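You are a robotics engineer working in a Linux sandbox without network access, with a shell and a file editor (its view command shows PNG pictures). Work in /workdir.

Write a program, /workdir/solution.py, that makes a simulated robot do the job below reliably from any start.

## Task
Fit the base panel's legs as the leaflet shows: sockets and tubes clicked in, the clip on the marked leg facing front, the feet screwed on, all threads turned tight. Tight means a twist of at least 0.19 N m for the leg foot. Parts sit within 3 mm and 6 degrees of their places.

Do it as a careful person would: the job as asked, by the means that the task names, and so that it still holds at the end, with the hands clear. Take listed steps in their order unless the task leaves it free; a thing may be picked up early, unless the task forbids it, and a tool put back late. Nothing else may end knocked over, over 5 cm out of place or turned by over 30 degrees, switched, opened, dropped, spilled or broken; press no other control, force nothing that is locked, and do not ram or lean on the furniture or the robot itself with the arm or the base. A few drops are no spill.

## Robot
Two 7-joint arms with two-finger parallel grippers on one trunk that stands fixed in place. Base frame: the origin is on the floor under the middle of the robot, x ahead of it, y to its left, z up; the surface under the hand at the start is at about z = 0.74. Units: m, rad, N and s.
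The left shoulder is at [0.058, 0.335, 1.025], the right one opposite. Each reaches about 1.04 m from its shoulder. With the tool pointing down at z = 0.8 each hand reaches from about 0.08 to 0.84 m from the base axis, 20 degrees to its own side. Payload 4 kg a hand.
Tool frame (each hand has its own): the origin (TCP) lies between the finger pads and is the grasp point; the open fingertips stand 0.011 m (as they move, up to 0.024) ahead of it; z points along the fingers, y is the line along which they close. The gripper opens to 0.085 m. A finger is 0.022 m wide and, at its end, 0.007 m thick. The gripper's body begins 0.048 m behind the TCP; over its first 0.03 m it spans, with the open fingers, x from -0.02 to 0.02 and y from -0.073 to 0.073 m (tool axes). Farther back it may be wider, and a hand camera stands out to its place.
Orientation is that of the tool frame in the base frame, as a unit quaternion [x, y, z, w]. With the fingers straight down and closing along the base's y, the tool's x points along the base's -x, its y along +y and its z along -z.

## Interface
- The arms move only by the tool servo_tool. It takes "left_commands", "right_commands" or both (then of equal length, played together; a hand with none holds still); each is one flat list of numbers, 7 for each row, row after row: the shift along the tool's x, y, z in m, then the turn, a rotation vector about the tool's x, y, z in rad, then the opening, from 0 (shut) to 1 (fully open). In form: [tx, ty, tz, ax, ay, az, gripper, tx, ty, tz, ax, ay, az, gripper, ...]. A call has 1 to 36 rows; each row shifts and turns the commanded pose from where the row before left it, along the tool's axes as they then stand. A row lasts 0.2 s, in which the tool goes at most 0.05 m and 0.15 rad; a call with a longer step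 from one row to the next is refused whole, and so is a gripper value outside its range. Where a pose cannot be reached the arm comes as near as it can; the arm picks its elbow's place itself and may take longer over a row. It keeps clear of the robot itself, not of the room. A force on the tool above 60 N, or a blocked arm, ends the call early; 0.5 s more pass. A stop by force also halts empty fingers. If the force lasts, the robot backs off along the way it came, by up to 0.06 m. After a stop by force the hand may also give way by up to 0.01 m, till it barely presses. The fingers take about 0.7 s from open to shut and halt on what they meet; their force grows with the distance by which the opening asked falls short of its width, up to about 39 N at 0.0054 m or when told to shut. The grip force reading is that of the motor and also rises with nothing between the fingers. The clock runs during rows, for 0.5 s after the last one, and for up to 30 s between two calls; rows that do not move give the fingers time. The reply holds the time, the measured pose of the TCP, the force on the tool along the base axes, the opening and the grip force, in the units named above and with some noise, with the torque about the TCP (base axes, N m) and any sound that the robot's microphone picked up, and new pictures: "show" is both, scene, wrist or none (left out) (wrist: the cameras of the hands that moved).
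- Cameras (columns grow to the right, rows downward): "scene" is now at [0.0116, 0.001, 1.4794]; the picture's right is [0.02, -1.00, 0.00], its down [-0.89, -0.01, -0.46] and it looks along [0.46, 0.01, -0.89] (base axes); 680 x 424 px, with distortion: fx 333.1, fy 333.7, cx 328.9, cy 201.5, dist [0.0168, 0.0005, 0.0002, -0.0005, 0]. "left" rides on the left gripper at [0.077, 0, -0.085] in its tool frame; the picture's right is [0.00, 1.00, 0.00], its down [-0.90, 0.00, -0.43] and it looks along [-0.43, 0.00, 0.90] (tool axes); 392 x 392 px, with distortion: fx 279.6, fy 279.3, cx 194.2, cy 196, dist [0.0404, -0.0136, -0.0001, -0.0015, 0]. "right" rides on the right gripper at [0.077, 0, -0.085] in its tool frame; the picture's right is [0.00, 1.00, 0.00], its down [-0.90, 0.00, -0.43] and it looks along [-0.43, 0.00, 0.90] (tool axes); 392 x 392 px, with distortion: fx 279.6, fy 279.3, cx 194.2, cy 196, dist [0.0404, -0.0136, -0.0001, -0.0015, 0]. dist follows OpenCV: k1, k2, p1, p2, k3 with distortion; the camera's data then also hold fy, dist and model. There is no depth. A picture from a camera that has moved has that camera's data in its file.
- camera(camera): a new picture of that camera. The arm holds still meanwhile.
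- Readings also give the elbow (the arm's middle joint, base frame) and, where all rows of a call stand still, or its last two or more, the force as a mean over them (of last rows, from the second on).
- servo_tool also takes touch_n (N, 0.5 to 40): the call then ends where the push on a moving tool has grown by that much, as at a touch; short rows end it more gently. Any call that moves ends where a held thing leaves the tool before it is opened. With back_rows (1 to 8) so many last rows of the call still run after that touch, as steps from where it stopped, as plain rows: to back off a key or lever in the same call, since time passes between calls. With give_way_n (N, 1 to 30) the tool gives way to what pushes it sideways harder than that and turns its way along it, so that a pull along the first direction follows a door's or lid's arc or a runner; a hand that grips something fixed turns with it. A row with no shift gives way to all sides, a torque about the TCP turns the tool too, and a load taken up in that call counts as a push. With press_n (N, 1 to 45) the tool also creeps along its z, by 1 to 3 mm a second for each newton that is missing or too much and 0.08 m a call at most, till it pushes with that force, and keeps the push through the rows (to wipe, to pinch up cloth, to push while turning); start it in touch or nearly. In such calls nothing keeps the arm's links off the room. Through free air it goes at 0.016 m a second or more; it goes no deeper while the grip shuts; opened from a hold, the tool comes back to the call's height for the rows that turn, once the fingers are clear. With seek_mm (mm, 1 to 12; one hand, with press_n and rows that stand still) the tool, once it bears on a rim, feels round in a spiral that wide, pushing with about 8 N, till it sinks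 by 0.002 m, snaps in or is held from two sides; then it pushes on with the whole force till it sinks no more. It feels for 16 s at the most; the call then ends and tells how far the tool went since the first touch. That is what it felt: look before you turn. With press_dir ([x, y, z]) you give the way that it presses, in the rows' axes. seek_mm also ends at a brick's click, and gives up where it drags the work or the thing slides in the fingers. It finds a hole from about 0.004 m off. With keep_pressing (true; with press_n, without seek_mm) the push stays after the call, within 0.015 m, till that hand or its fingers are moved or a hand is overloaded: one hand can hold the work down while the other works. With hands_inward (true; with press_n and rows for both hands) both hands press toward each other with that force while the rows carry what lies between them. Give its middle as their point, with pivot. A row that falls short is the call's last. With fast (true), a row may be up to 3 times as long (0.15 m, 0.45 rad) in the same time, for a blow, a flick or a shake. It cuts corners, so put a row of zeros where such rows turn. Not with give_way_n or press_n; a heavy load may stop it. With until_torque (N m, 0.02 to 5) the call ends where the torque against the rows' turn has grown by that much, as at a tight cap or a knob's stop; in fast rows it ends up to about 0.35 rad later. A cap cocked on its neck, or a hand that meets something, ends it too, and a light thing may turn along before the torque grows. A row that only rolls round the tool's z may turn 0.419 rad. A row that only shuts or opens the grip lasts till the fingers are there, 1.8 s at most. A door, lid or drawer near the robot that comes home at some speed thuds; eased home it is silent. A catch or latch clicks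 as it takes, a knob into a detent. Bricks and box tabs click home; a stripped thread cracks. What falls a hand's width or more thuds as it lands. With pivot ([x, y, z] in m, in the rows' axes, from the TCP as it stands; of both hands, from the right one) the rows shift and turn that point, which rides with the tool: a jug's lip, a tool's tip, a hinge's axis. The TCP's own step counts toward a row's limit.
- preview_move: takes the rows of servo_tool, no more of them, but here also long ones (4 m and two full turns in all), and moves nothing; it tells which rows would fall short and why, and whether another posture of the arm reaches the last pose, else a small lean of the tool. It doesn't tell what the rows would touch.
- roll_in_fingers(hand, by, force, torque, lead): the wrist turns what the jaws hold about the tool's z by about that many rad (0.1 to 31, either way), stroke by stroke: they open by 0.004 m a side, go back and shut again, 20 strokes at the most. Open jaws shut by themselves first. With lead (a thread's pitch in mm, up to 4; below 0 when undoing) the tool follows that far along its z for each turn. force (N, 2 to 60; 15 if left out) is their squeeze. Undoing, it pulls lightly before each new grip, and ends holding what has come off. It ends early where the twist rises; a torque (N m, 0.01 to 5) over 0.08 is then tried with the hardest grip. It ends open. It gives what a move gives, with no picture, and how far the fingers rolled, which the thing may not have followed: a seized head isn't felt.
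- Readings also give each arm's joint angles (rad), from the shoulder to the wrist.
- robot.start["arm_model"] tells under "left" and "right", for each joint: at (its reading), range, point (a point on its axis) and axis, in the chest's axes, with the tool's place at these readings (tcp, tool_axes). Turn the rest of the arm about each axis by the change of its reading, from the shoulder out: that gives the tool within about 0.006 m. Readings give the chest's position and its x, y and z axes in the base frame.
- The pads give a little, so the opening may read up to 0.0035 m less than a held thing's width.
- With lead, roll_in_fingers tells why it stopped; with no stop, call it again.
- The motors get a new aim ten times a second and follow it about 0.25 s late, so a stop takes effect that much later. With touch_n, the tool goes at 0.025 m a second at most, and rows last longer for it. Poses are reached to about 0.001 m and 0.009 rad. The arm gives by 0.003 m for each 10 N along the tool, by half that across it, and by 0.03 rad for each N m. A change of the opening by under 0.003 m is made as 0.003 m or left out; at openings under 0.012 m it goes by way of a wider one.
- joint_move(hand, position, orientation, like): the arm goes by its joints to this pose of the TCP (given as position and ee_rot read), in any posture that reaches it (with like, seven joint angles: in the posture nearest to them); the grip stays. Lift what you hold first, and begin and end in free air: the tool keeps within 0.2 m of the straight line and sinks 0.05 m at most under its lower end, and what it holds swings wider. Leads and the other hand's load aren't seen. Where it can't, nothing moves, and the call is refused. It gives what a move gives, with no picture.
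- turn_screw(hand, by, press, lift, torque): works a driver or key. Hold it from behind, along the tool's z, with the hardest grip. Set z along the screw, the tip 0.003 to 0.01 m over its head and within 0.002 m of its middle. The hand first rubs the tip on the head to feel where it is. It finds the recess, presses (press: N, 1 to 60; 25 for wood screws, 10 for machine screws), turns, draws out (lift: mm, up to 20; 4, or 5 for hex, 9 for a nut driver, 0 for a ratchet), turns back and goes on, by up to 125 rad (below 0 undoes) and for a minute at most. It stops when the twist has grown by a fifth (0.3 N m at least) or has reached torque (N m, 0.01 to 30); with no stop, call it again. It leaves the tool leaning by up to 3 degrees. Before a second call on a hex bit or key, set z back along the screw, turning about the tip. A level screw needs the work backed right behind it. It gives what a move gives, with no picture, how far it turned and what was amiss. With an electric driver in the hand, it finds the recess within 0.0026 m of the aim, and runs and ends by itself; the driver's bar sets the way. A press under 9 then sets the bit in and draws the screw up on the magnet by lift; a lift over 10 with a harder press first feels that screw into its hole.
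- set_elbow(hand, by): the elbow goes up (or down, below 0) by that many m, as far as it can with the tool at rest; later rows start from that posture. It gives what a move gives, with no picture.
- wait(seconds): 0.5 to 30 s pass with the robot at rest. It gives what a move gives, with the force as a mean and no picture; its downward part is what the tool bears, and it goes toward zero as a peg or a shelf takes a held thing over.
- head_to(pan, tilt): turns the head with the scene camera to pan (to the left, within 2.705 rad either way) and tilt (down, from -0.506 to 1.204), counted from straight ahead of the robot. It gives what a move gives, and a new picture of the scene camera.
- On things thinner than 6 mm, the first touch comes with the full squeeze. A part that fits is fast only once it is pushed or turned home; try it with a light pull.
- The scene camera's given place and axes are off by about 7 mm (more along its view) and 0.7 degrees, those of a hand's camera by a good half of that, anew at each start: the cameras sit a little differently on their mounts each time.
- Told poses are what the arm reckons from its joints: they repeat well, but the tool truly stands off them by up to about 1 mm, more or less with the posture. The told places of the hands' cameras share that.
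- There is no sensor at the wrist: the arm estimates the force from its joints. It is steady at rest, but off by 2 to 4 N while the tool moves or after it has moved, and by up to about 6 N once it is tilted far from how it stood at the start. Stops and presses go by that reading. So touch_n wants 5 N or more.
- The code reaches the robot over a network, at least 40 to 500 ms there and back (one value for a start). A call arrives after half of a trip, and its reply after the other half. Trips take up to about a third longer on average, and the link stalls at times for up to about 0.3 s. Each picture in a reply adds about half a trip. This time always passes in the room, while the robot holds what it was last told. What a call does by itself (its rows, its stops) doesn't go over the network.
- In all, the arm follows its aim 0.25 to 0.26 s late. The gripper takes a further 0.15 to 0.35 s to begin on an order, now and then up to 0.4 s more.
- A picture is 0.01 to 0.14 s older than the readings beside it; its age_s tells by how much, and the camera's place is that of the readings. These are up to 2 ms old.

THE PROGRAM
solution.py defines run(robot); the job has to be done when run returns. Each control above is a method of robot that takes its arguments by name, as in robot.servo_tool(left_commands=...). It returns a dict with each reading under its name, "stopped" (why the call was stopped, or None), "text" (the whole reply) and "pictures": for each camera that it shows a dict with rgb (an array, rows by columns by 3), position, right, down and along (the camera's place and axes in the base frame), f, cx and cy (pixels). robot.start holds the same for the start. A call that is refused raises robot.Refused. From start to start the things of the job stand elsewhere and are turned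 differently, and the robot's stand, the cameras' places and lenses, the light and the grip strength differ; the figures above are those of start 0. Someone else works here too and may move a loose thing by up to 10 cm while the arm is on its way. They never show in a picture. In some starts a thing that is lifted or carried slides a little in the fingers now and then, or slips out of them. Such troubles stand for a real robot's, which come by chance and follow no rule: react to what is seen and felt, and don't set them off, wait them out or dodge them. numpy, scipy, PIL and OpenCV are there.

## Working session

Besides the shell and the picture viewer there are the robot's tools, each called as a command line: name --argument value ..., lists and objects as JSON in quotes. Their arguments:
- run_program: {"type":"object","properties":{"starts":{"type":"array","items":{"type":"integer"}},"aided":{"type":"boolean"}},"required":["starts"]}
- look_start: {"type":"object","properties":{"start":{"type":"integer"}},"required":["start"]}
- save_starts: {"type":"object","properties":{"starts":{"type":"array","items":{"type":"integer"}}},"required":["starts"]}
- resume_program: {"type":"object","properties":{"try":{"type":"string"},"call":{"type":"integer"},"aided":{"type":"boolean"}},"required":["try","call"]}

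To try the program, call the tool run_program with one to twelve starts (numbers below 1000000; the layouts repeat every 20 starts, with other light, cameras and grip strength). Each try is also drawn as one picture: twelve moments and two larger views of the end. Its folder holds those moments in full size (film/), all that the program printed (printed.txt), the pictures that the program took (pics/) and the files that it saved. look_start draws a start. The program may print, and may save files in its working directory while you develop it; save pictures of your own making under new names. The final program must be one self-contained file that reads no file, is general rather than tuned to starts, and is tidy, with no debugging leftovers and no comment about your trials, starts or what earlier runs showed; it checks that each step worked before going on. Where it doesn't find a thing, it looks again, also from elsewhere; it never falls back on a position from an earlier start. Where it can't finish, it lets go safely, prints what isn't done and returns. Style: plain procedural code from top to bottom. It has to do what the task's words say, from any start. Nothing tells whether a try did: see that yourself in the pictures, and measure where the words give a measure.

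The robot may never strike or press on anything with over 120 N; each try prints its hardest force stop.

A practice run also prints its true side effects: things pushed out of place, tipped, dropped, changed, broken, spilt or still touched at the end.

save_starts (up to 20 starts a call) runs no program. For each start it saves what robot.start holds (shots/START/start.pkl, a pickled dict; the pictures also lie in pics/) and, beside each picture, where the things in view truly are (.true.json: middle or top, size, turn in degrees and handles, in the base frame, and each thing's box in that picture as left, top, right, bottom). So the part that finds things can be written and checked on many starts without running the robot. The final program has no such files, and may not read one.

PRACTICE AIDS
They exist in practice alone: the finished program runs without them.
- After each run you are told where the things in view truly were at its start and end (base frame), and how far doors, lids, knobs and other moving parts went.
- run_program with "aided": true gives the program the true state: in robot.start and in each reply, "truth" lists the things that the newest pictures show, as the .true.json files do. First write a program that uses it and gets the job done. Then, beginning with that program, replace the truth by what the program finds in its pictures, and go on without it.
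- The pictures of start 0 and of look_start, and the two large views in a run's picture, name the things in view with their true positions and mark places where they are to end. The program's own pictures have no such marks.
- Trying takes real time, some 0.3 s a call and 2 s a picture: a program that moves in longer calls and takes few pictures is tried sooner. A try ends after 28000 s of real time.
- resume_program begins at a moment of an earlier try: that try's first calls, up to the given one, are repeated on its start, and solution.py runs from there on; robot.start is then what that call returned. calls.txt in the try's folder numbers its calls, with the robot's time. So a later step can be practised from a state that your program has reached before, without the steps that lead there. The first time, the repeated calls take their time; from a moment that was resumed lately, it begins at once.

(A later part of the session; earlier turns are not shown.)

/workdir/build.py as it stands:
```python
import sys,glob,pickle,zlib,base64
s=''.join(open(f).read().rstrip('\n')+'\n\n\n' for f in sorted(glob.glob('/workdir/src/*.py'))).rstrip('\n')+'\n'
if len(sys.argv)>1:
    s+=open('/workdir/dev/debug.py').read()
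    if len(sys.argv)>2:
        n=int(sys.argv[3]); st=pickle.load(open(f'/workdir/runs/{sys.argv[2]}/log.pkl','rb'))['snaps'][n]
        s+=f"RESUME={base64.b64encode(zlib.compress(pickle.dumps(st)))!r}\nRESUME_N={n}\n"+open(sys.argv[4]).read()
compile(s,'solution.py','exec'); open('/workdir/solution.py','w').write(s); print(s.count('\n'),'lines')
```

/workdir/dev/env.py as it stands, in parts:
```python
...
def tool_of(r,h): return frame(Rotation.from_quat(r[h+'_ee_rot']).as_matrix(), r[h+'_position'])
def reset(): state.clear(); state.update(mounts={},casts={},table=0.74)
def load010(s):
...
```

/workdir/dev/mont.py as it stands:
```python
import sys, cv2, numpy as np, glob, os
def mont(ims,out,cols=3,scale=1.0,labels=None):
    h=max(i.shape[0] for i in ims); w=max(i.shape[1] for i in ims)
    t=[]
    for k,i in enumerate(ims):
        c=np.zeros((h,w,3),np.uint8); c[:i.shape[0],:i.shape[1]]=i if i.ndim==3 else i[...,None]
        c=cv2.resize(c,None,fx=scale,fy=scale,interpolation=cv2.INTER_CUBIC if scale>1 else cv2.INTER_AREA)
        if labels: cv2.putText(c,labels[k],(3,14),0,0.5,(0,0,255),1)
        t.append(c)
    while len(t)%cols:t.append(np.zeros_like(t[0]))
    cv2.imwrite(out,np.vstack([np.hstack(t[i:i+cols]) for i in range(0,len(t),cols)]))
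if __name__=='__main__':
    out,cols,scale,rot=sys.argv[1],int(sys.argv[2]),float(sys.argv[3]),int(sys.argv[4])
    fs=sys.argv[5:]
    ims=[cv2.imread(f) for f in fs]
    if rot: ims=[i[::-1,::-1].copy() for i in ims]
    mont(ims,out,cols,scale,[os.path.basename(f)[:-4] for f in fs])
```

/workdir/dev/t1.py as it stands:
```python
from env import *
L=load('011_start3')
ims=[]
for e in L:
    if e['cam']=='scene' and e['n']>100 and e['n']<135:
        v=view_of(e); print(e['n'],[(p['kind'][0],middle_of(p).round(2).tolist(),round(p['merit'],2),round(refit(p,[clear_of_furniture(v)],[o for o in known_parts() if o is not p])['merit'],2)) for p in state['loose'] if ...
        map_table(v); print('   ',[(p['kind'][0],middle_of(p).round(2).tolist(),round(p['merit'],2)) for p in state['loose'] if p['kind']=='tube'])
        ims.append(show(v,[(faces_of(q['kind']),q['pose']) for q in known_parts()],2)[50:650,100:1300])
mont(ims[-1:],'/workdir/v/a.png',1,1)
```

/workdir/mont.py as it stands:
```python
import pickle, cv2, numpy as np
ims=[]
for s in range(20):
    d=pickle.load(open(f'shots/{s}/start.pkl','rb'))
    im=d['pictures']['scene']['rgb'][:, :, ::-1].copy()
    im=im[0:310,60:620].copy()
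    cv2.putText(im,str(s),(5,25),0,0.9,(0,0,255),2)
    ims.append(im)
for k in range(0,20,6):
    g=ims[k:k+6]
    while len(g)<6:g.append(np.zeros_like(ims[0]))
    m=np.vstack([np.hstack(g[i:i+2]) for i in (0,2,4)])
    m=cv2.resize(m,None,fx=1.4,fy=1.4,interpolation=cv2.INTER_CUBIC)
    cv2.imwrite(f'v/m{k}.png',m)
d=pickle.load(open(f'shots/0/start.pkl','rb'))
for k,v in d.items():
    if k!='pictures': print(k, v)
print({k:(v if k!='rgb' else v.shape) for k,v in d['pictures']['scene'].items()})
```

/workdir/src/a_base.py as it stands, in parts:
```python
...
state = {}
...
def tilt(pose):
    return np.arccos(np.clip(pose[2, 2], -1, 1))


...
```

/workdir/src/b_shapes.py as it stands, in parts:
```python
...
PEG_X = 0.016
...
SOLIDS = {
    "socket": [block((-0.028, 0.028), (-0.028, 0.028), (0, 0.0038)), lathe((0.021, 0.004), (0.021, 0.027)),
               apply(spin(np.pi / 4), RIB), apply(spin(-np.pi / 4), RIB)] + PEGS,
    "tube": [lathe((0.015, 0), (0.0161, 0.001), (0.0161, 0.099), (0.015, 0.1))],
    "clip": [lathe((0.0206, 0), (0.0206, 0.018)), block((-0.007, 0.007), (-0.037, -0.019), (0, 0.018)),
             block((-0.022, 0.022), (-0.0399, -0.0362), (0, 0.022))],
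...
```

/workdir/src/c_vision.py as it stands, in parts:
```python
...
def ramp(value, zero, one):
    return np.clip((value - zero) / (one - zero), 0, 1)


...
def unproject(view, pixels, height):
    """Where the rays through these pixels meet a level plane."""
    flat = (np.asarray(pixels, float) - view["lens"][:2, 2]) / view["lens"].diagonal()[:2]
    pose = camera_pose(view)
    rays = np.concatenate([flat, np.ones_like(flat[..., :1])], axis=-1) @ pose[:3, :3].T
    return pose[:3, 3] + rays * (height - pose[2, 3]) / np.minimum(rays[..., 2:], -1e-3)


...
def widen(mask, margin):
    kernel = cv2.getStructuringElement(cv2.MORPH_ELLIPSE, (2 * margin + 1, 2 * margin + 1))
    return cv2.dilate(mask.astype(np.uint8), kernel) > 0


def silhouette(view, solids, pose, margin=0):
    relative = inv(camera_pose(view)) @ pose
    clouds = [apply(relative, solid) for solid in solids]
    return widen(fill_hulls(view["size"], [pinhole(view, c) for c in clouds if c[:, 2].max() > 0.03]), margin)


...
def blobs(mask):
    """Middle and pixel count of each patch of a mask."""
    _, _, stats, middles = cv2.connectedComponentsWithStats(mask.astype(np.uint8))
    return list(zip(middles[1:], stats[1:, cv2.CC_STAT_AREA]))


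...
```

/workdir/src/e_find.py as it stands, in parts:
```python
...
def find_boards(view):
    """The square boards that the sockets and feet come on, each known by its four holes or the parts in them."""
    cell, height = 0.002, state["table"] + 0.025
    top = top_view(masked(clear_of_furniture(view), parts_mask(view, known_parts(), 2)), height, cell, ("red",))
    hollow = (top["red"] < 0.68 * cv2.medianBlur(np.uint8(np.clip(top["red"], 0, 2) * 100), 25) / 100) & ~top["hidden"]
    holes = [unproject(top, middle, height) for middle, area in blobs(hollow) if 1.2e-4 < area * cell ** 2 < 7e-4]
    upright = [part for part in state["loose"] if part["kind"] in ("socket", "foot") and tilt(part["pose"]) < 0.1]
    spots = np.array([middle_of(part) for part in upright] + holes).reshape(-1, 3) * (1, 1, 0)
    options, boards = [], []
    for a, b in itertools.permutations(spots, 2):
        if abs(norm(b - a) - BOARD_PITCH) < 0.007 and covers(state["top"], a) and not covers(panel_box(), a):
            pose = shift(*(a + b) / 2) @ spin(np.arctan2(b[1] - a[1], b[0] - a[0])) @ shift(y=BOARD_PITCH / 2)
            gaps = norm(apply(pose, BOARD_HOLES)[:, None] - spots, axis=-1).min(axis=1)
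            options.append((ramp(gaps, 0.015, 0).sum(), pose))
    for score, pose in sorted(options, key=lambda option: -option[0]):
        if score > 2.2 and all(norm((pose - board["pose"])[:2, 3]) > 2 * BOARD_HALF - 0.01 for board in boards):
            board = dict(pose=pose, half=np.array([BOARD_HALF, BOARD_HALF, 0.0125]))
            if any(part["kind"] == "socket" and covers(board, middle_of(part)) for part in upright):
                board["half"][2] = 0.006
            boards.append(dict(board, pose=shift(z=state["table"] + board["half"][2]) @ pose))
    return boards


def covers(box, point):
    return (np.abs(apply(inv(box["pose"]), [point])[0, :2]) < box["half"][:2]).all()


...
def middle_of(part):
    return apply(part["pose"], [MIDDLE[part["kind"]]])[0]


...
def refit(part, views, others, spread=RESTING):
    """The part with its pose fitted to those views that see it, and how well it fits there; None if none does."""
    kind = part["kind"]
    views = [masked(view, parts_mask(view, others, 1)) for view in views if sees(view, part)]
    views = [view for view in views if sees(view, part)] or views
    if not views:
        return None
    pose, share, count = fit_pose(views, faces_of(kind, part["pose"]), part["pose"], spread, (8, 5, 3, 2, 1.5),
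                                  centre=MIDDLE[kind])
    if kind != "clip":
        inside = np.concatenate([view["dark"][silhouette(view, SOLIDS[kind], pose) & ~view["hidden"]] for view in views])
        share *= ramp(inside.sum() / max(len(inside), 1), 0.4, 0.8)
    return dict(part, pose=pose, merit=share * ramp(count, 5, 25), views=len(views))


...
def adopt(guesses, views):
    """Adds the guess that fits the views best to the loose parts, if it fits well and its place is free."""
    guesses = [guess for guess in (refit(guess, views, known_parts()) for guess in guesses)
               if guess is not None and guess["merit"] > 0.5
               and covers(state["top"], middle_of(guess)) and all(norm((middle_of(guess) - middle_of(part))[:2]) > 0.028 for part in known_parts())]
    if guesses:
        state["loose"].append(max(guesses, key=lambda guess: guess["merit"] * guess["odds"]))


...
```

View /workdir/v/a.png

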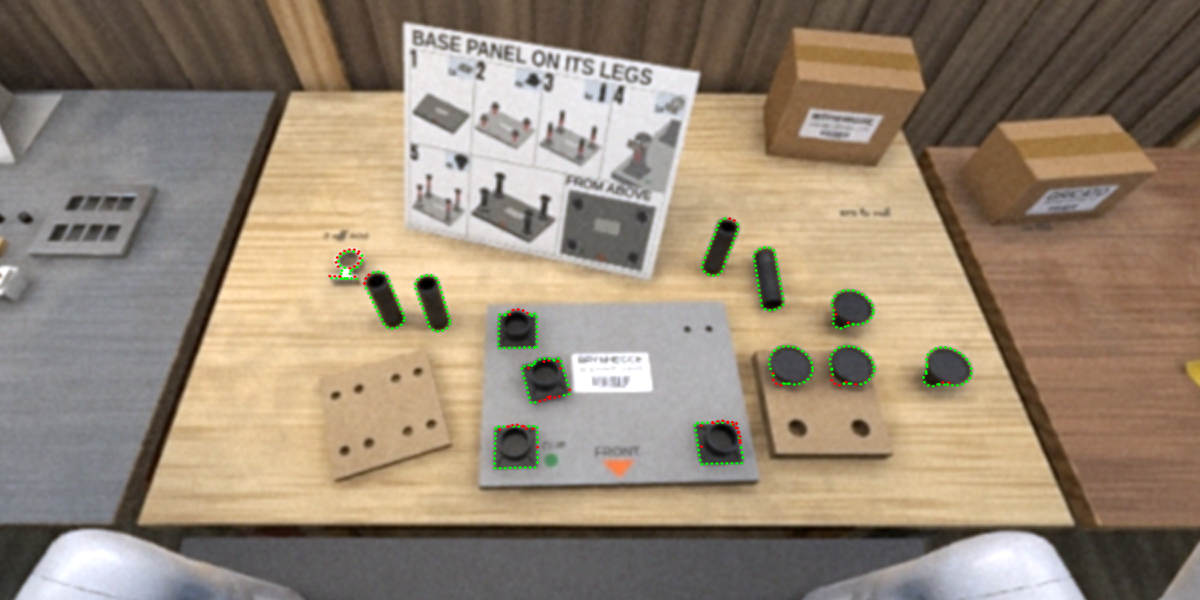

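```bash
cd /workdir; python - <<'E'
def sub(f,a,b,n=1):
    s=open(f).read(); assert a in s,(f,a); open(f,'w').write(s.replace(a,b) if n==0 else s.replace(a,b,n))
sub('src/e_find.py','''view["dark"][silhouette(view, SOLIDS[kind], pose) & ~view["hidden"]] for view in views])''','''view["dark"][~widen(~silhouette(view, SOLIDS[kind], pose), 2) & ~view["hidden"]]
                                 for view in views])''')
sub('src/e_find.py','ramp(inside.sum() / max(len(inside), 1), 0.4, 0.8)','ramp(inside.sum() / max(len(inside), 1), 0.45, 0.85)')
sub('src/e_find.py','''key=lambda guess: guess["merit"] * guess["odds"]))''','''key=lambda guess: guess["merit"] * guess["odds"] + 0.15 * guess["known"]))''')
sub('src/e_find.py','''    return dict(part, pose=pose, merit=share * ramp(count, 5, 25), views=len(views))''','''    return dict(part, pose=pose, merit=share * ramp(count, 5, 25), views=len(views), known=part.get("views", 0) > 1 or part.get("known", False))''')
s=open('src/e_find.py').read()
a=s.index('    holes = [unproject(top, middle, height)'); b=s.index('    options, boards = [], []')
s=s[:a]+'''    holes = [unproject(top, middle, height) for middle, area in blobs(hollow) if 1.2e-4 < area * cell ** 2 < 7e-4]
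    small = [unproject(top, middle, height - 0.013) for middle, area in blobs(hollow) if 2e-5 < area * cell ** 2 <= 1.2e-4]
    upright = {kind: [middle_of(part) for part in state["loose"] if part["kind"] == kind and tilt(part["pose"]) < 0.1]
               for kind in ("socket", "foot")}
    sockets = upright["socket"] + [(a + b) / 2 for a, b in itertools.combinations(small, 2) if abs(norm(b - a) - 2 * PEG_X) < 0.005]
    spots = np.array(sockets + upright["foot"] + holes).reshape(-1, 3) * (1, 1, 0)
'''+s[b:]
s=s.replace('''if any(part["kind"] == "socket" and covers(board, middle_of(part)) for part in upright):''','''if sum(covers(board, spot) for spot in sockets) > 1:''')
open('src/e_find.py','w').write(s)
E
cd dev; cat >> t1.py <<'E'
print([(b['pose'][:3,3].round(3),b['half'][2]) for b in state['boards']])
E
export OPENBLAS_NUM_THREADS=1; python t1.py; (python t_find.py w 0 1 2 3 4 9 | cut -c1-200 & python t_find.py s 5 6 7 8 3 0 | cut -c1-200; wait); cd ..; python build.py d
```

```text
114 [('t', [0.56, -0.34, 0.76], np.float64(0.96), np.float64(0.98)), ('t', [0.48, 0.18, 0.79], np.float64(0.94), np.float64(0.93)), ('t', [0.59, -0.26, 0.79], np.float64(0.93), np.float64(0.93)), ('t', [0.49, 0.25, 0.79], np.float64(0.87), np.float64(0.92))]
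    [('t', [0.56, -0.34, 0.76], np.float64(0.98)), ('t', [0.48, 0.18, 0.79], np.float64(0.93)), ('t', [0.59, -0.26, 0.79], np.float64(0.93)), ('t', [0.49, 0.25, 0.79], np.float64(0.92))]
130 [('t', [0.56, -0.34, 0.76], np.float64(0.82), np.float64(0.98)), ('t', [0.62, -0.27, 0.76], np.float64(0.73), np.float64(0.95)), ('t', [0.49, 0.25, 0.79], np.float64(0.58), np.float64(0.91)), ('t', [0.48, 0.18, 0.79], np.float64(0.54), np.float64(0.94))]
    [('t', [0.56, -0.34, 0.76], np.float64(0.98)), ('t', [0.62, -0.27, 0.76], np.float64(0.95)), ('t', [0.48, 0.18, 0.79], np.float64(0.94)), ('t', [0.49, 0.25, 0.79], np.float64(0.91))]
[(array([0.335, 0.238, 0.747]), np.float64(0.006)), (array([ 0.345, -0.37 ,  0.753]), np.float64(0.0125))]
1651 linesTraceback (most recent call last):
  File "/workdir/dev/t_find.py", line 10, in <module>
    update_parts(vs); state['boards']=find_boards(V[0]); t2=time.time()
    ~~~~~~~~~~~~^^^^
  File "<string>", line 698, in update_parts
  File "<string>", line 679, in unfitted
  File "<string>", line 559, in fitted_parts
KeyError: 'fitted'
Traceback (most recent call last):
  File "/workdir/dev/t_find.py", line 10, in <module>
    update_parts(vs); state['boards']=find_boards(V[0]); t2=time.time()
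    ~~~~~~~~~~~~^^^^
  File "<string>", line 698, in update_parts
  File "<string>", line 679, in unfitted
  File "<string>", line 559, in fitted_parts
KeyError: 'fitted'
```

```bash
cd /workdir/dev; sed -i 's/state.update(mounts={},casts={},table=0.74)/state.update(mounts={},casts={},table=0.74,fitted={},held=None)/' env.py; export OPENBLAS_NUM_THREADS=1; (python t_find.py w 0 1 2 3 4 9 | cut -c1-200 & python t_find.py s 5 6 7 8 3 0 | cut -c1-200; wait); wc -l ../src/*.py ../dev/debug.py
```

```text
5 0.3s 2.5s 13 c2/86 s3/93 t2/98 f1/90 s3/93 t1/97 f1/95 s4/89 t1/97 f3/91 s3/91 t1/99 f1/95 boards 2 2.6
6 0.3s 2.4s 13 c3/77 s2/89 t2/81 f1/86 s2/92 t2/94 f1/91 s2/86 t1/82 f2/93 s2/86 t1/97 f1/94 boards 2 1.7
7 0.3s 3.1s 13 c2/74 s2/87 t49/97 TILT90 BAD f1/94 s2/89 t49/60 TILT90 BAD f2/93 s2/91 t51/98 TILT90 BAD f1/74 s2/90 t1/94 f1/93 boards 2 1.0
8 0.3s 2.5s 13 c1/77 s3/88 t2/92 f2/75 s2/91 t1/99 f4/86 s3/87 t1/71 f2/91 s3/92 t49/97 TILT90 BAD f1/94 boards 2 2.5
3 0.3s 2.4s 13 c2/76 s2/87 t1/93 f1/95 s2/87 t48/94 TILT90 BAD f1/92 s3/89 t1/92 f32/87 TILT67 BAD s3/88 t1/98 f3/82 boards 2 1.6
0 0.3s 3.0s 13 c1/79 s3/90 t1/96 f3/86 s2/95 t1/99 f2/94 s3/90 t1/99 f2/90 s2/92 t1/81 f3/85 boards 2 2.0
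0 0.3s 6.1s 13 c1/92 s1/81 t1/93 f1/71 s0/93 t2/98 f1/91 s1/93 t1/99 f2/94 s1/90 t1/85 f1/94 boards 2 0.3
1 0.3s 4.9s 13 c1/96 s1/92 t1/90 f1/79 s1/90 t1/91 f1/88 s0/88 t1/99 f1/91 s1/95 t1/96 f1/91 boards 2 1.0
2 0.3s 4.9s 13 c2/88 s0/81 t1/93 f1/83 s1/94 t1/94 f1/89 s1/89 t0/71 f0/74 s1/89 t1/99 f1/96 boards 2 0.7
3 0.3s 4.6s 13 c1/91 s2/84 t2/93 f1/93 s2/94 t1/92 f0/96 s2/85 t2/95 f1/83 s2/94 t0/96 f1/87 boards 2 1.4
4 0.3s 5.0s 13 c1/92 s1/84 t1/94 f1/90 s1/96 t1/94 f2/74 s1/87 t1/92 f2/98 s1/96 t1/97 f1/81 boards 2 1.3
9 0.3s 6.0s 13 c1/91 s1/87 t1/98 f1/75 s1/93 t1/94 f1/94 s0/86 t1/98 f1/82 s1/93 t1/96 f0/98 boards 2 0.8
  108 ../src/a_base.py
   74 ../src/b_shapes.py
  212 ../src/c_vision.py
   63 ../src/d_panel.py
  256 ../src/e_find.py
  158 ../src/f_reach.py
  136 ../src/g_plan.py
  106 ../src/h_move.py
  201 ../src/i_look.py
  197 ../src/j_act.py
   47 ../src/z_run.py
   91 ../dev/debug.py
 1649 total
```

run_program --starts '[3,0]' --aided true

```text
start 3: the program ran to its end; ended at 576 s after 279 calls; force stops 0; side effects: none; picture: runs/013_start3/film.png
truly, at the start (base frame, m): unit base panel middle [0.365, -0.087, 0.749], turned -87.0 degrees; leg clip middle [0.582, 0.33, 0.751], turned -89.0 degrees; leg socket middle [0.279, 0.264, 0.761], turned -71.0 degrees; leg tube middle [0.484, 0.177, 0.79], turned -75.0 degrees; leg foot middle [0.388, -0.548, 0.764], turned 145.0 degrees; leg socket middle [0.307, 0.184, 0.761], turned -71.0 degrees; leg tube middle [0.59, -0.256, 0.79], turned -123.0 degrees; leg foot middle [0.486, -0.439, 0.764], turned 80.0 degrees; leg socket middle [0.359, 0.292, 0.761], turned -71.0 degrees; leg tube middle [0.488, 0.247, 0.79], turned -82.0 degrees; leg foot middle [0.388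, -0.327, 0.767], turned -90.0 degrees; leg socket middle [0.387, 0.211, 0.761], turned -71.0 degrees; leg tube middle [0.558, -0.337, 0.756], turned -2.0 degrees; leg foot middle [0.388, -0.412, 0.767], turned -90.0 degrees; leaflet middle [0.709, 0.025, 0.873], turned -105.0 degrees; socket board middle [0.333, 0.238, 0.746], turned -71.0 degrees
truly, at the end (base frame, m): unit base panel middle [0.417, 0.043, 0.749], turned -84.0 degrees; leg clip middle [0.304, 0.167, 0.797], turned -83.0 degrees; leg socket middle [0.313, 0.168, 0.767], turned 96.0 degrees; leg tube middle [0.313, 0.168, 0.813], turned 60.0 degrees; leg foot middle [0.388, -0.548, 0.764], turned 145.0 degrees; leg socket middle [0.521, -0.081, 0.767], turned -84.0 degrees; leg tube middle [0.521, -0.081, 0.813], turned 6.0 degrees; leg foot middle [0.486, -0.439, 0.764], turned 80.0 degrees; leg socket middle [0.492, 0.187, 0.767], turned -84.0 degrees; leg tube middle [0.492, 0.187, 0.813], turned -59.0 degrees; leg foot middle [0.492, 0.187, 0.877], turned -26.0 degrees; leg socket middle [0.342, -0.1, 0.767], turned -84.0 degrees; leg tube middle [0.342, -0.1, 0.813], turned -159.0 degrees; leg foot middle [0.388, -0.412, 0.767], turned -90.0 degrees; socket board middle [0.343, 0.297, 0.746], turned -84.0 degrees; leaflet middle [0.713, 0.026, 0.873], turned -104.0 degrees
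Setback: the panel is not where it was.
Setback: the foot has not come tight.
: r = f(*a, **k)
             ~^^^^^^^^^
  File "solution.py", line 1536, in back_off
    put_down()
    ~~~~~~~~^^
  File "solution.py", line 1600, in _w
    try: r = f(*a, **k)
             ~^^^^^^^^^
  File "solution.py", line 1378, in put_down
    go(shift(z=0.04) @ tool)
    ~~^^^^^^^^^^^^^^^^^^^^^^
  File "solution.py", line 1600, in _w
    try: r = f(*a, **k)
             ~^^^^^^^^^
  File "solution.py", line 1082, in go
    play(np.concatenate([glide(a, b, step=0.048) for a, b in zip([state["aim"], *route], [*route, goal])]))
    ~~~~^^^^^^^^^^^^^^^^^^^^^^^^^^^^^^^^^^^^^^^^^^^^^^^^^^^^^^^^^^^^^^^^^^^^^^^^^^^^^^^^^^^^^^^^^^^^^^^^^^^
  File "solution.py", line 1600, in _w
    try: r = f(*a, **k)
             ~^^^^^^^^^
  File "solution.py", line 1056, in play
    raise Setback(f"the {kind} has slipped out of the fingers")
<run_path>.Setback: the foot has slipped out of the fingers

fitted 10 t 575.6 calls 279

start 0: the program ran to its end; ended at 844 s after 392 calls; force stops 1, the hardest at 65 N; side effects: lg tube0 is still touched; lg foot0 is still touched; picture: runs/013_start0/film.png
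truly, at the start (base frame, m): unit base panel middle [0.384, 0.072, 0.749], turned -86.0 degrees; leg clip middle [0.534, 0.505, 0.751], turned -115.0 degrees; leg socket middle [0.301, 0.47, 0.761], turned -115.0 degrees; leg tube middle [0.549, 0.351, 0.79], turned -97.0 degrees; leg foot middle [0.302, -0.178, 0.767], turned -90.0 degrees; leg socket middle [0.266, 0.393, 0.761], turned -115.0 degrees; leg tube middle [0.49, -0.204, 0.756], turned -145.0 degrees; leg foot middle [0.37, -0.377, 0.764], turned -56.0 degrees; leg socket middle [0.379, 0.434, 0.761], turned -115.0 degrees; leg tube middle [0.503, 0.415, 0.756], turned 176.0 degrees; leg foot middle [0.245, -0.331, 0.764], turned -104.0 degrees; leg socket middle [0.343, 0.357, 0.761], turned -115.0 degrees; leg tube middle [0.485, -0.347, 0.756], turned 102.0 degrees; leg foot middle [0.387, -0.263, 0.767], turned -90.0 degrees; leaflet middle [0.68, 0.058, 0.873], turned -96.0 degrees; foot board middle [0.345, -0.22, 0.752], turned -90.0 degrees
truly, at the end (base frame, m): unit base panel middle [0.327, -0.004, 0.749], turned -84.0 degrees; leg clip middle [0.212, 0.119, 0.797], turned -84.0 degrees; leg socket middle [0.253, -0.148, 0.767], turned 96.0 degrees; leg tube middle [0.401, 0.14, 0.813], turned -137.0 degrees; leg foot middle [0.401, 0.14, 0.866], turned 152.0 degrees; leg socket middle [0.222, 0.12, 0.767], turned -84.0 degrees; leg tube middle [0.253, -0.148, 0.813], turned -133.0 degrees; leg foot middle [0.37, -0.377, 0.764], turned -56.0 degrees; leg socket middle [0.401, 0.14, 0.767], turned -84.0 degrees; leg tube middle [0.222, 0.12, 0.813], turned 66.0 degrees; leg foot middle [0.245, -0.331, 0.764], turned -104.0 degrees; leg socket middle [0.431, -0.128, 0.767], turned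 -84.0 degrees; leg tube middle [0.431, -0.128, 0.813], turned -105.0 degrees; leg foot middle [0.431, -0.128, 0.867], turned 111.0 degrees; leaflet middle [0.68, 0.058, 0.873], turned -96.0 degrees; socket board middle [0.322, 0.413, 0.746], turned -115.0 degrees
Setback: the tube is not where it was.
Setback: the foot has slipped out of the fingers.
Setback: the foot has not come tight.
un_path>.Setback: the foot has not come tight

During handling of the above exception, another exception occurred:

Traceback (most recent call last):
  File "solution.py", line 1646, in run
    else: _run(robot)
          ~~~~^^^^^^^
  File "solution.py", line 1558, in run
    back_off()
    ~~~~~~~~^^
  File "solution.py", line 1600, in _w
    try: r = f(*a, **k)
             ~^^^^^^^^^
  File "solution.py", line 1536, in back_off
    put_down()
    ~~~~~~~~^^
  File "solution.py", line 1600, in _w
    try: r = f(*a, **k)
             ~^^^^^^^^^
  File "solution.py", line 1378, in put_down
    go(shift(z=0.04) @ tool)
    ~~^^^^^^^^^^^^^^^^^^^^^^
  File "solution.py", line 1600, in _w
    try: r = f(*a, **k)
             ~^^^^^^^^^
  File "solution.py", line 1086, in go
    raise Setback("the hand has fallen short of its goal")
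<run_path>.Setback: the hand has fallen short of its goal

fitted 11 t 843.9 calls 392
```

```bash
cd /workdir; cat > dev/tv.sh <<'E'
#!/bin/bash
# tv.sh run from to : compact trace
awk -v a=$2 -v b=$3 '$1+0>=a && $1+0<=b && $2 ~ /^[0-9.]+$/' /workdir/runs/$1/trace.txt | sed -E "s/\[\"?'?stopped in row ([0-9]+) \((left|right) hand\): the force on the tool changed.*/TOUCH \1/; s/\[?'?stopped in row ([0-9]+) \((left|right) hand\): the torque grew.*/TORQUE \1/; s/ +/ /g; s/\[ /[/g; s/ \]/]/g; s/'//g; s/ \[\]$//; s/\{\} //" | cut -c1-${4:-230}
E
chmod +x dev/tv.sh; dev/tv.sh 013_start3 0 279 | grep -v -E "close_on/slide|click_home$|press_n: 3\}|locate 1|set_in [0-9]|grip slant" | cut -d' ' -f2- | cut -c1-170
```

```text
32 82.6 calibrate 9 0.65 [0.3655 -0.0865 0.7585]
32 82.6 ===== socket loose ssssttttcffff cpu 9
32 82.6 take left [0.3876 0.2119 0.7642] tilt 0 leg 0 cost 0.1
36 93.2 locate 2 merit 0.97 err [0.7 0.4 0.8] tilt 0.5/0 yaw 89.8 n 13
43 103.0 see_grip d [-0.2 -0.8 0.4] [0.2 -0.1 0.1] err [-1.2 -0.1 -1.] tilt 0.2/0 yaw 89.7
45 107.6 see_grip d [0. -0.2 0.1] [0.1 -0.7 -0.1] err [-1.3 0. -1.2] tilt 0.7/0 yaw -0.5
45 107.6 panel d [1. -0.4] -0.0 err [1.5 0.1] -0.4
45 107.6 seat 3 [-0.3 -0.1] [0.2823 -0.2259 0.7585]
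48 113.1 set_in/slide {touch_n: 7} p [0.2831 -0.2268 0.7887] F [-1.8 0. 1.9] M [0.12 -0.21 0.09] w 0.042 j7 1.426 TOUCH 6
48 113.1 set_in -> True h 1.4
49 115.7 click_home/press {press_n: 30} p [0.2828 -0.2268 0.7877] F [-4.4 10.4 29.6] M [0.31 -0.12 0.09] w 0.042 j7 1.424
50 118.3 click_home/press {press_n: 45} p [0.2829 -0.2267 0.7859] F [-6.1 18.6 46.6] M [0.36 -0.13 0.09] w 0.042 j7 1.415 [heard: snap]
54 123.6 panel d [-0.2 -0.1] 0.1 err [1.3 -0.1] -0.3
54 123.6 ===== socket loose sssttttcffff cpu 11
54 123.6 take left [0.307 0.1839 0.7648] tilt 0 leg 1 cost 0.1
58 133.1 locate 2 merit 0.97 err [0.5 -0.3 1.3] tilt 0.4/0 yaw -0.2 n 12
65 143.2 see_grip d [-0.3 -0.4 0.7] [0.1 -0.1 -0.2] err [-0.5 -0.7 -0.5] tilt 0.3/0 yaw 0.1
67 147.4 see_grip d [-0.1 0.2 -0.2] [-0. -0.3 0.1] err [-0.4 -1.3 -1.7] tilt 0.2/0 yaw -0.2
67 147.4 panel d [-0.2 -0.1] 0.0 err [1. -0.2] -0.3
67 147.4 seat 1 [0.1 -0.] [0.4624 -0.2179 0.7585]
70 153.4 set_in/slide {touch_n: 7} p [0.4626 -0.2186 0.7892] F [1.2 0.4 2.4] M [0.1 0.21 0.1] w 0.042 j7 0.386 TOUCH 7
70 153.4 set_in -> True h 1.9
71 156.0 click_home/press {press_n: 30} p [0.4625 -0.219 0.7858] F [-5.8 9.9 28.3] M [0.28 0.32 0.11] w 0.042 j7 0.382 [heard: snap]
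75 161.4 panel d [0.1 0.1] 0.0 err [1.1 -0.1] -0.3
75 161.4 ===== socket loose ssttttcffff cpu 12
75 161.4 take left [0.3608 0.2922 0.7639] tilt 0 leg 0 cost 0.1
79 171.4 locate 2 merit 0.96 err [1.3 -0. 0.9] tilt 0.3/0 yaw -0.2 n 11
86 182.1 see_grip d [-0.3 -0.8 0.2] [0.2 -0.1 -0.] err [0.3 -0.1 -0.6] tilt 0.2/0 yaw -0.2
88 185.7 see_grip d [0.2 0.1 -0.3] [-0. -0.2 -0.1] err [1.3 0.2 -0.7] tilt 0.3/0 yaw -0.4
88 185.7 panel d [0.2 -0.1] -0.1 err [1.3 -0.2] -0.4
88 185.7 seat 0 [0.3 0.3] [0.4503 0.052 0.7585]
91 191.3 set_in/slide {touch_n: 7} p [0.4504 0.0519 0.7896] F [-1.4 -0.2 1.6] M [0.06 -0.14 0.11] w 0.042 j7 -0.873 TOUCH 7
91 191.3 set_in -> True h 1.8
92 193.9 click_home/press {press_n: 30} p [0.4512 0.0513 0.7868] F [-8. 6. 28.1] M [0.13 -0.01 0.12] w 0.042 j7 -0.876
93 196.5 click_home/press {press_n: 45} p [0.4508 0.0517 0.7858] F [-12.6 9.6 46.1] M [0.22 0.17 0.14] w 0.042 j7 -0.873 [heard: snap]
97 201.8 panel d [-0. 0.3] -0.0 err [1.3 0.1] -0.4
97 201.8 ===== socket loose sttttcffff cpu 14
97 201.8 take left [0.2791 0.2645 0.7631] tilt 0 leg 2 cost 0.4
101 210.6 locate 2 merit 0.97 err [0.9 0.3 0.7] tilt 0.4/0 yaw -0.2 n 10
108 220.4 see_grip d [-0.7 -0.6 0.5] [0.1 -0.3 -0.2] err [0.6 0.2 -0.6] tilt 0.1/0 yaw -0.1
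110 228.0 see_grip d [-0.1 0.4 -0.] [-0.1 -0.5 0.1] err [-1.2 -0.5 -0.9] tilt 0.4/0 yaw -0.3
110 228.0 panel d [-0. -0.6] 0.0 err [1.2 -0.6] -0.4
110 228.0 seat 2 [-0.5 0.] [0.2696 0.0432 0.7585]
113 233.7 set_in/slide {touch_n: 7} p [0.2676 0.0429 0.7891] F [-1.6 0.6 2.5] M [0.11 -0.27 0.02] w 0.042 j7 0.887 TOUCH 7
113 233.7 set_in -> True h 1.9
114 236.2 click_home/press {press_n: 30} p [0.2677 0.0429 0.7873] F [-2.3 5.6 30.6] M [0.23 -0.2 0.06] w 0.042 j7 0.862 [heard: snap]
118 241.6 panel d [-0.4 -0.2] -0.0 err [0.9 -0.7] -0.4
118 241.6 ===== tube loose ttttcffff cpu 15
118 241.6 take left [0.4893 0.2474 0.7903] tilt 0 leg 0 cost 0.0
122 254.4 locate 2 merit 0.94 err [1.6 -0.1 2.1] tilt 0.4/0 n 9
129 264.8 see_grip d [0.2 0.2 -1.] [-0.2 -0. -0.2] err [1.5 -0.7 -2.8] tilt 0.4/0
131 268.7 see_grip d [0.5 0.2 -0.2] [-0.1 0.2 0.2] err [2.2 -1.3 -4.1] tilt 0.4/1
131 268.7 panel d [0.4 0.4] 0.0 err [1.3 -0.3] -0.4
131 268.7 seat 0 [0.1 0.] [0.4501 0.0517 0.7635]
134 275.1 set_in/slide {touch_n: 7} p [0.45 0.0515 0.8348] F [-0.8 0.9 1.] M [-0.19 -0.18 0.07] w 0.0327 j7 -0.401 TOUCH 11
134 275.1 set_in -> True h 4.4
135 277.7 click_home/press {press_n: 30} p [0.4503 0.0514 0.8337] F [-4.2 4.4 29.1] M [0.07 0.33 0.03] w 0.0327 j7 -0.4 [heard: snap]
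139 283.3 panel d [-0.2 0.2] 0.1 err [1.1 -0.1] -0.3
139 283.3 ===== tube loose tttcffff cpu 21
139 283.3 take left [0.4851 0.1773 0.7921] tilt 0 leg 2 cost 0.0
143 295.4 locate 2 merit 0.95 err [0.6 0.2 1.2] tilt 0.1/0 n 8
150 305.0 see_grip d [0.6 -0.2 -1.8] [0.2 -0.3 -0.4] err [2.6 -0.2 -3.2] tilt 0.2/0
152 312.6 see_grip d [0.1 0.3 -0.9] [-0.1 -0.1 0.] err [0.9 -0.2 -4.2] tilt 0.4/0
152 312.6 panel d [-0. -0.1] -0.0 err [1.1 -0.2] -0.4
152 312.6 seat 2 [-0.1 -0.] [0.2699 0.0435 0.7635]
155 318.9 set_in/slide {touch_n: 7} p [0.2704 0.0432 0.8346] F [-2.2 0.3 2.2] M [0.05 -0.14 0.05] w 0.0327 j7 1.6 TOUCH 11
155 318.9 set_in -> True h 4.7
156 321.5 click_home/press {press_n: 30} p [0.2698 0.0431 0.8333] F [-5.8 6.2 30.4] M [0.11 0.01 0.11] w 0.0327 j7 1.593 [heard: snap]
160 327.3 panel d [0.1 0.] -0.1 err [0.2 -0.2] -0.4
160 327.3 ===== tube loose ttcffff cpu 26
160 327.3 take right [0.5905 -0.2556 0.7899] tilt 0 leg 1 cost 0.6
166 349.2 locate 2 merit 0.84 err [0.3 0.2 0.8] tilt 0.0/0 n 7
173 359.7 see_grip d [0.6 -0.5 -0.4] [-0. -0.7 0.5] err [0.2 0.1 -1.8] tilt 0.8/0
175 365.1 see_grip d [0.1 -0.4 0.3] [0.1 -0.1 -0.7] err [1.4 -0.5 -1.1] tilt 0.1/1
175 365.1 panel d [-0.3 0.5] 0.0 err [-0.2 0.2] -0.4
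175 365.1 seat 1 [0.1 0.1] [0.4619 -0.2174 0.7635]
178 371.8 set_in/slide {touch_n: 7} p [0.4612 -0.2183 0.8328] F [0.2 0.9 0.6] M [-0.08 0.16 0.34] w 0.0327 j7 -0.089 TOUCH 12
178 371.8 set_in -> True h 2.2
179 374.4 click_home/press {press_n: 30} p [0.4617 -0.2178 0.8314] F [-4.8 -1.8 28.2] M [-0.31 0.54 0.35] w 0.0327 j7 -0.091 [heard: snap]
183 379.9 panel d [-0.1 -0.1] -0.0 err [-0.3 0.1] -0.4
183 379.9 ===== tube loose tcffff cpu 30
183 379.9 take right [0.5578 -0.337 0.7563] tilt 90 leg 3 cost 4.4
187 388.0 locate 2 merit 0.88 err [-0.7 0.2 0.] tilt 89.9/90 n 6
194 397.9 see_grip d [0.7 0.3 -1.7] [-0. 1. 0.3] err [-0.5 -0. -0.6] tilt 90.9/90
196 404.3 see_grip d [0.3 0. 0.8] [0. -0.7 0.3] err [0.5 0.3 -0.1] tilt 0.6/1
196 404.3 !! track_panel the panel is not where it was
196 404.3 !! see_seat the panel is not where it was
196 404.3 !! set_in the panel is not where it was
196 404.3 !! fit_next the panel is not where it was
196 404.3 back_off
196 404.3 put_down
200 417.9 put_down/slide {touch_n: 6} p [0.3414 -0.103 0.8291] F [1.2 -0.5 -0.1] M [0.12 -0.3 0.29] w 0.0327 j7 -0.112 TOUCH 7
203 422.0 survey
206 430.6 ===== tube loose tcffff cpu 34
206 430.6 take left [0.3406 -0.089 0.8084] tilt 0 leg 3 cost 0.6
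207 440.3 go calls 1 q [-1.609 -0.852 -2.084 1.34 -0.656 1.375 1.34] model [0.58 0.35 1.24 0.55]
209 443.1 go calls 1 q [-1.63 -0.822 -2.082 1.492 -0.728 1.262 1.388] model [0.54 0.33 1.07 0.5]
210 443.1 locate 2 merit 0.93 err [-0.1 -0.6 2.3] tilt 0.5/0 n 6
217 452.9 see_grip d [0.4 0.3 -0.7] [-0.1 -0.1 -0.] err [0.8 -0.8 -3.4] tilt 0.7/0
218 456.6 go calls 1 q [-1.778 -0.946 -2.431 1.028 -0.578 1.347 2.342] model [0.64 0.3 1.27 1.81]
219 456.6 see_grip d [0.5 0.3 -0.5] [-0.1 0.1 0.2] err [0.8 -0.2 -3.1] tilt 0.2/1
219 456.6 panel d [0.9 -0.2] -0.1 err [0.6 -0.1] -0.5
219 456.6 seat 3 [-0.1 -0.1] [0.2824 -0.2259 0.7635]
220 459.3 go calls 1 q [-1.676 -0.918 -2.435 1.141 -0.576 1.271 2.295] model [0.62 0.31 1.18 1.71]
222 463.1 set_in/slide {touch_n: 7} p [0.2825 -0.2265 0.8354] F [-2.2 0. 1.5] M [0.04 -0.1 0.08] w 0.0327 j7 2.32 TOUCH 11
222 463.1 set_in -> True h 4.4
223 465.7 click_home/press {press_n: 30} p [0.2818 -0.2266 0.8339] F [-7.5 7.9 29.5] M [0.54 -0.04 0.07] w 0.0327 j7 2.32 [heard: snap]
227 471.1 panel d [0.3 -0.1] 0.1 err [0.9 -0.2] -0.4
227 471.1 ===== clip loose cffff cpu 37
227 471.1 take left [0.5836 0.329 0.7491] tilt 0 leg 2 cost 0.4
228 478.0 go calls 1 q [-2.63 -1.096 -1.885 1.264 -0.96 1.499 0.873] model [0.59 0.33 1.18 -0.02]
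230 482.0 go calls 1 q [-2.649 -0.941 -2.129 1.506 -0.834 1.173 2.229] model [0.54 0.37 0.93 1.26]
231 482.0 locate 2 merit 0.93 err [0.4 0.9 -0.6] tilt 0.1/0 yaw -0.3 n 5
238 490.9 see_grip d [-0.4 -0.3 0.3] [-0.3 0. 0.2] err [-1.4 -0.6 0.8] tilt 0.4/0 yaw -0.5
239 495.0 go calls 1 q [-1.267 -0.557 -1.655 2.108 -0.641 1.07 1.466] model [0.37 0.33 0.88 0.25]
240 495.0 see_grip d [-0. -0.2 -0.2] [0.2 -0.8 -0.4] err [-1.1 -0.8 0.9] tilt 0.8/0 yaw 0.6
240 495.0 panel d [-0.6 -0.6] -0.1 err [0.3 -0.8] -0.5
240 495.0 seat 2 [0. 0.] [0.2705 0.0432 0.7865]
241 497.7 go calls 1 q [-1.323 -0.627 -1.782 2.019 -0.723 1.084 1.405] model [0.4 0.35 0.86 0.19]
243 504.1 set_in/slide {touch_n: 7} p [0.2605 0.042 0.8252] F [-1.2 1.6 1.2] M [-0.09 -0.1 0.08] w 0.0603 j7 1.497 TOUCH 24
243 504.1 set_in -> True h 14.5
246 506.9 panel d [-0.1 0.2] -0.0 err [0.2 -0.6] -0.5
246 506.9 ===== foot loose ffff cpu 38
246 506.9 take left [0.3873 -0.3266 0.7717] tilt 0 leg 0 cost 0.4
250 519.5 locate 2 merit 0.86 err [0. -0.2 0.5] tilt 0.3/0 n 4
257 528.6 see_grip d [0.3 -0.4 0.5] [0. 0.2 0.2] err [-0.4 -0.6 0.2] tilt 0.3/0
258 534.0 go calls 1 q [-1.613 -0.901 -1.724 1.536 -0.723 1.347 -0.944] model [0.53 0.51 1.21 -2.04]
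259 534.0 see_grip d [0.4 0.4 0.1] [-0. 0.1 -1.1] err [0.6 0.1 -0.] tilt 0.3/0
259 534.0 panel d [0.2 0.6] 0.1 err [0.4 0.] -0.4
259 534.0 seat 0 [0.4 0.2] [0.4505 0.0522 0.8415]
260 536.6 go calls 1 q [-1.719 -0.895 -1.765 1.574 -0.733 1.276 -0.826] model [0.52 0.53 1.15 -1.95]
262 539.6 set_in/slide {touch_n: 7} p [0.4492 0.051 0.9062] F [0. 0.2 2.2] M [0.08 0. 0.08] w 0.0576 j7 -0.808 TOUCH 7
262 539.6 set_in -> True h 15.8
262 539.6 screw_home
263 548.4 fit/screw_home {until_torque: 0.35} p [0.4509 0.0511 0.9043] F [0.6 2.7 -1.5] M [-1.53 -0.82 -0.19] w 0.0573 j7 2.143
264 550.3 fit/screw_home {until_torque: 0.35} p [0.4501 0.0511 0.9033] F [-0.4 1.7 0.] M [-1.45 -0.04 -0.07] w 0.0573 j7 2.665
265 551.5 let_go/set_grip p [0.4501 0.0511 0.9031] F [-1.9 1.5 0.5] M [-0.23 -0.27 -0.19] w 0.0723 j7 2.656
266 556.8 fit/screw_home p [0.4502 0.0519 0.9032] F [-0.6 0.5 0.8] M [-0.04 -0.06 -0.14] w 0.0723 j7 -1.904
267 558.6 screw_home/set_grip p [0.4501 0.0513 0.9039] F [-1.3 0.1 3.6] M [0.01 -0.1 -0.12] w 0.0573 j7 -1.904
268 561.4 fit/screw_home {until_torque: 0.35} p [0.4494 0.051 0.9026] F [-2.3 2. 2.1] M [-0.14 -0.03 -0.05] w 0.0573 j7 -1.155 TORQUE 7
269 562.8 fit/screw_home {until_torque: 0.35} p [0.451 0.0516 0.902] F [-0.8 1.9 0.9] M [0.01 -0.07 -0.08] w 0.0573 j7 -0.791 TORQUE 4
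270 564.0 fit/screw_home {until_torque: 0.35} p [0.4513 0.0517 0.9014] F [-2.4 2.5 1.] M [-0.03 0.01 -0.22] w 0.0573 j7 -0.532 TORQUE 3
271 565.3 fit/screw_home {until_torque: 0.35} p [0.4515 0.0516 0.9009] F [-0.1 2. 0.5] M [0.08 -0.02 -0.17] w 0.0573 j7 -0.257 TORQUE 3
272 566.4 fit/screw_home {until_torque: 0.35} p [0.4512 0.0521 0.9008] F [-1.2 2.7 1.7] M [0.32 -0.04 -0.12] w 0.0573 j7 -0.108 TORQUE 3
273 567.5 fit/screw_home {until_torque: 0.35} p [0.4515 0.0517 0.9007] F [-0.7 2.3 1.2] M [0.22 0.05 -0.18] w 0.0573 j7 0.065 TORQUE 3
274 568.5 fit/screw_home {until_torque: 0.35} p [0.4515 0.052 0.9005] F [-0.7 1.6 2.7] M [0.22 0. -0.16] w 0.0573 j7 0.22 TORQUE 3
275 569.6 fit/screw_home {until_torque: 0.35} p [0.4513 0.0515 0.9003] F [-1. 2.7 0.8] M [0.01 -0.22 -0.13] w 0.0573 j7 0.382 TORQUE 3
276 570.6 fit/screw_home {until_torque: 0.35} p [0.4515 0.0516 0.9002] F [-0.1 2.3 1.5] M [-0.06 0.08 -0.17] w 0.0573 j7 0.51 TORQUE 3
277 571.7 fit/screw_home {until_torque: 0.35} p [0.4516 0.0513 0.8999] F [-0.3 3.3 0.1] M [0. -0.06 -0.04] w 0.0573 j7 0.693 TORQUE 3
278 572.8 fit/screw_home {until_torque: 0.35} p [0.4519 0.0517 0.8995] F [-0.4 1.2 2.4] M [0.26 -0.15 -0.04] w 0.0573 j7 0.894 TORQUE 3
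278 572.8 !! screw_home the foot has not come tight
278 572.8 !! fit_next the foot has not come tight
278 572.8 back_off
278 572.8 put_down
279 575.6 put_down/go p [0.4887 0.2667 0.8293] F [-1.1 0.3 1.3] M [0.01 -0.19 0.09] w 0.0 j7 2.159 [stopped in row 9 (left hand): the held thing left the tool; the comman
279 575.6 !! play the foot has slipped out of the fingers
279 575.6 !! go the foot has slipped out of the fingers
279 575.6 !! put_down the foot has slipped out of the fingers
279 575.6 !! back_off the foot has slipped out of the fingers
279 575.6 Traceback (most recent call last):
279 575.6 end [(clip, 2), (foot, 0), (socket, 0), (socket, 1), (socket, 2), (socket, 3), (tube, 0), (tube, 1), (tube, 2), (tube, 3)] cpu 42
```

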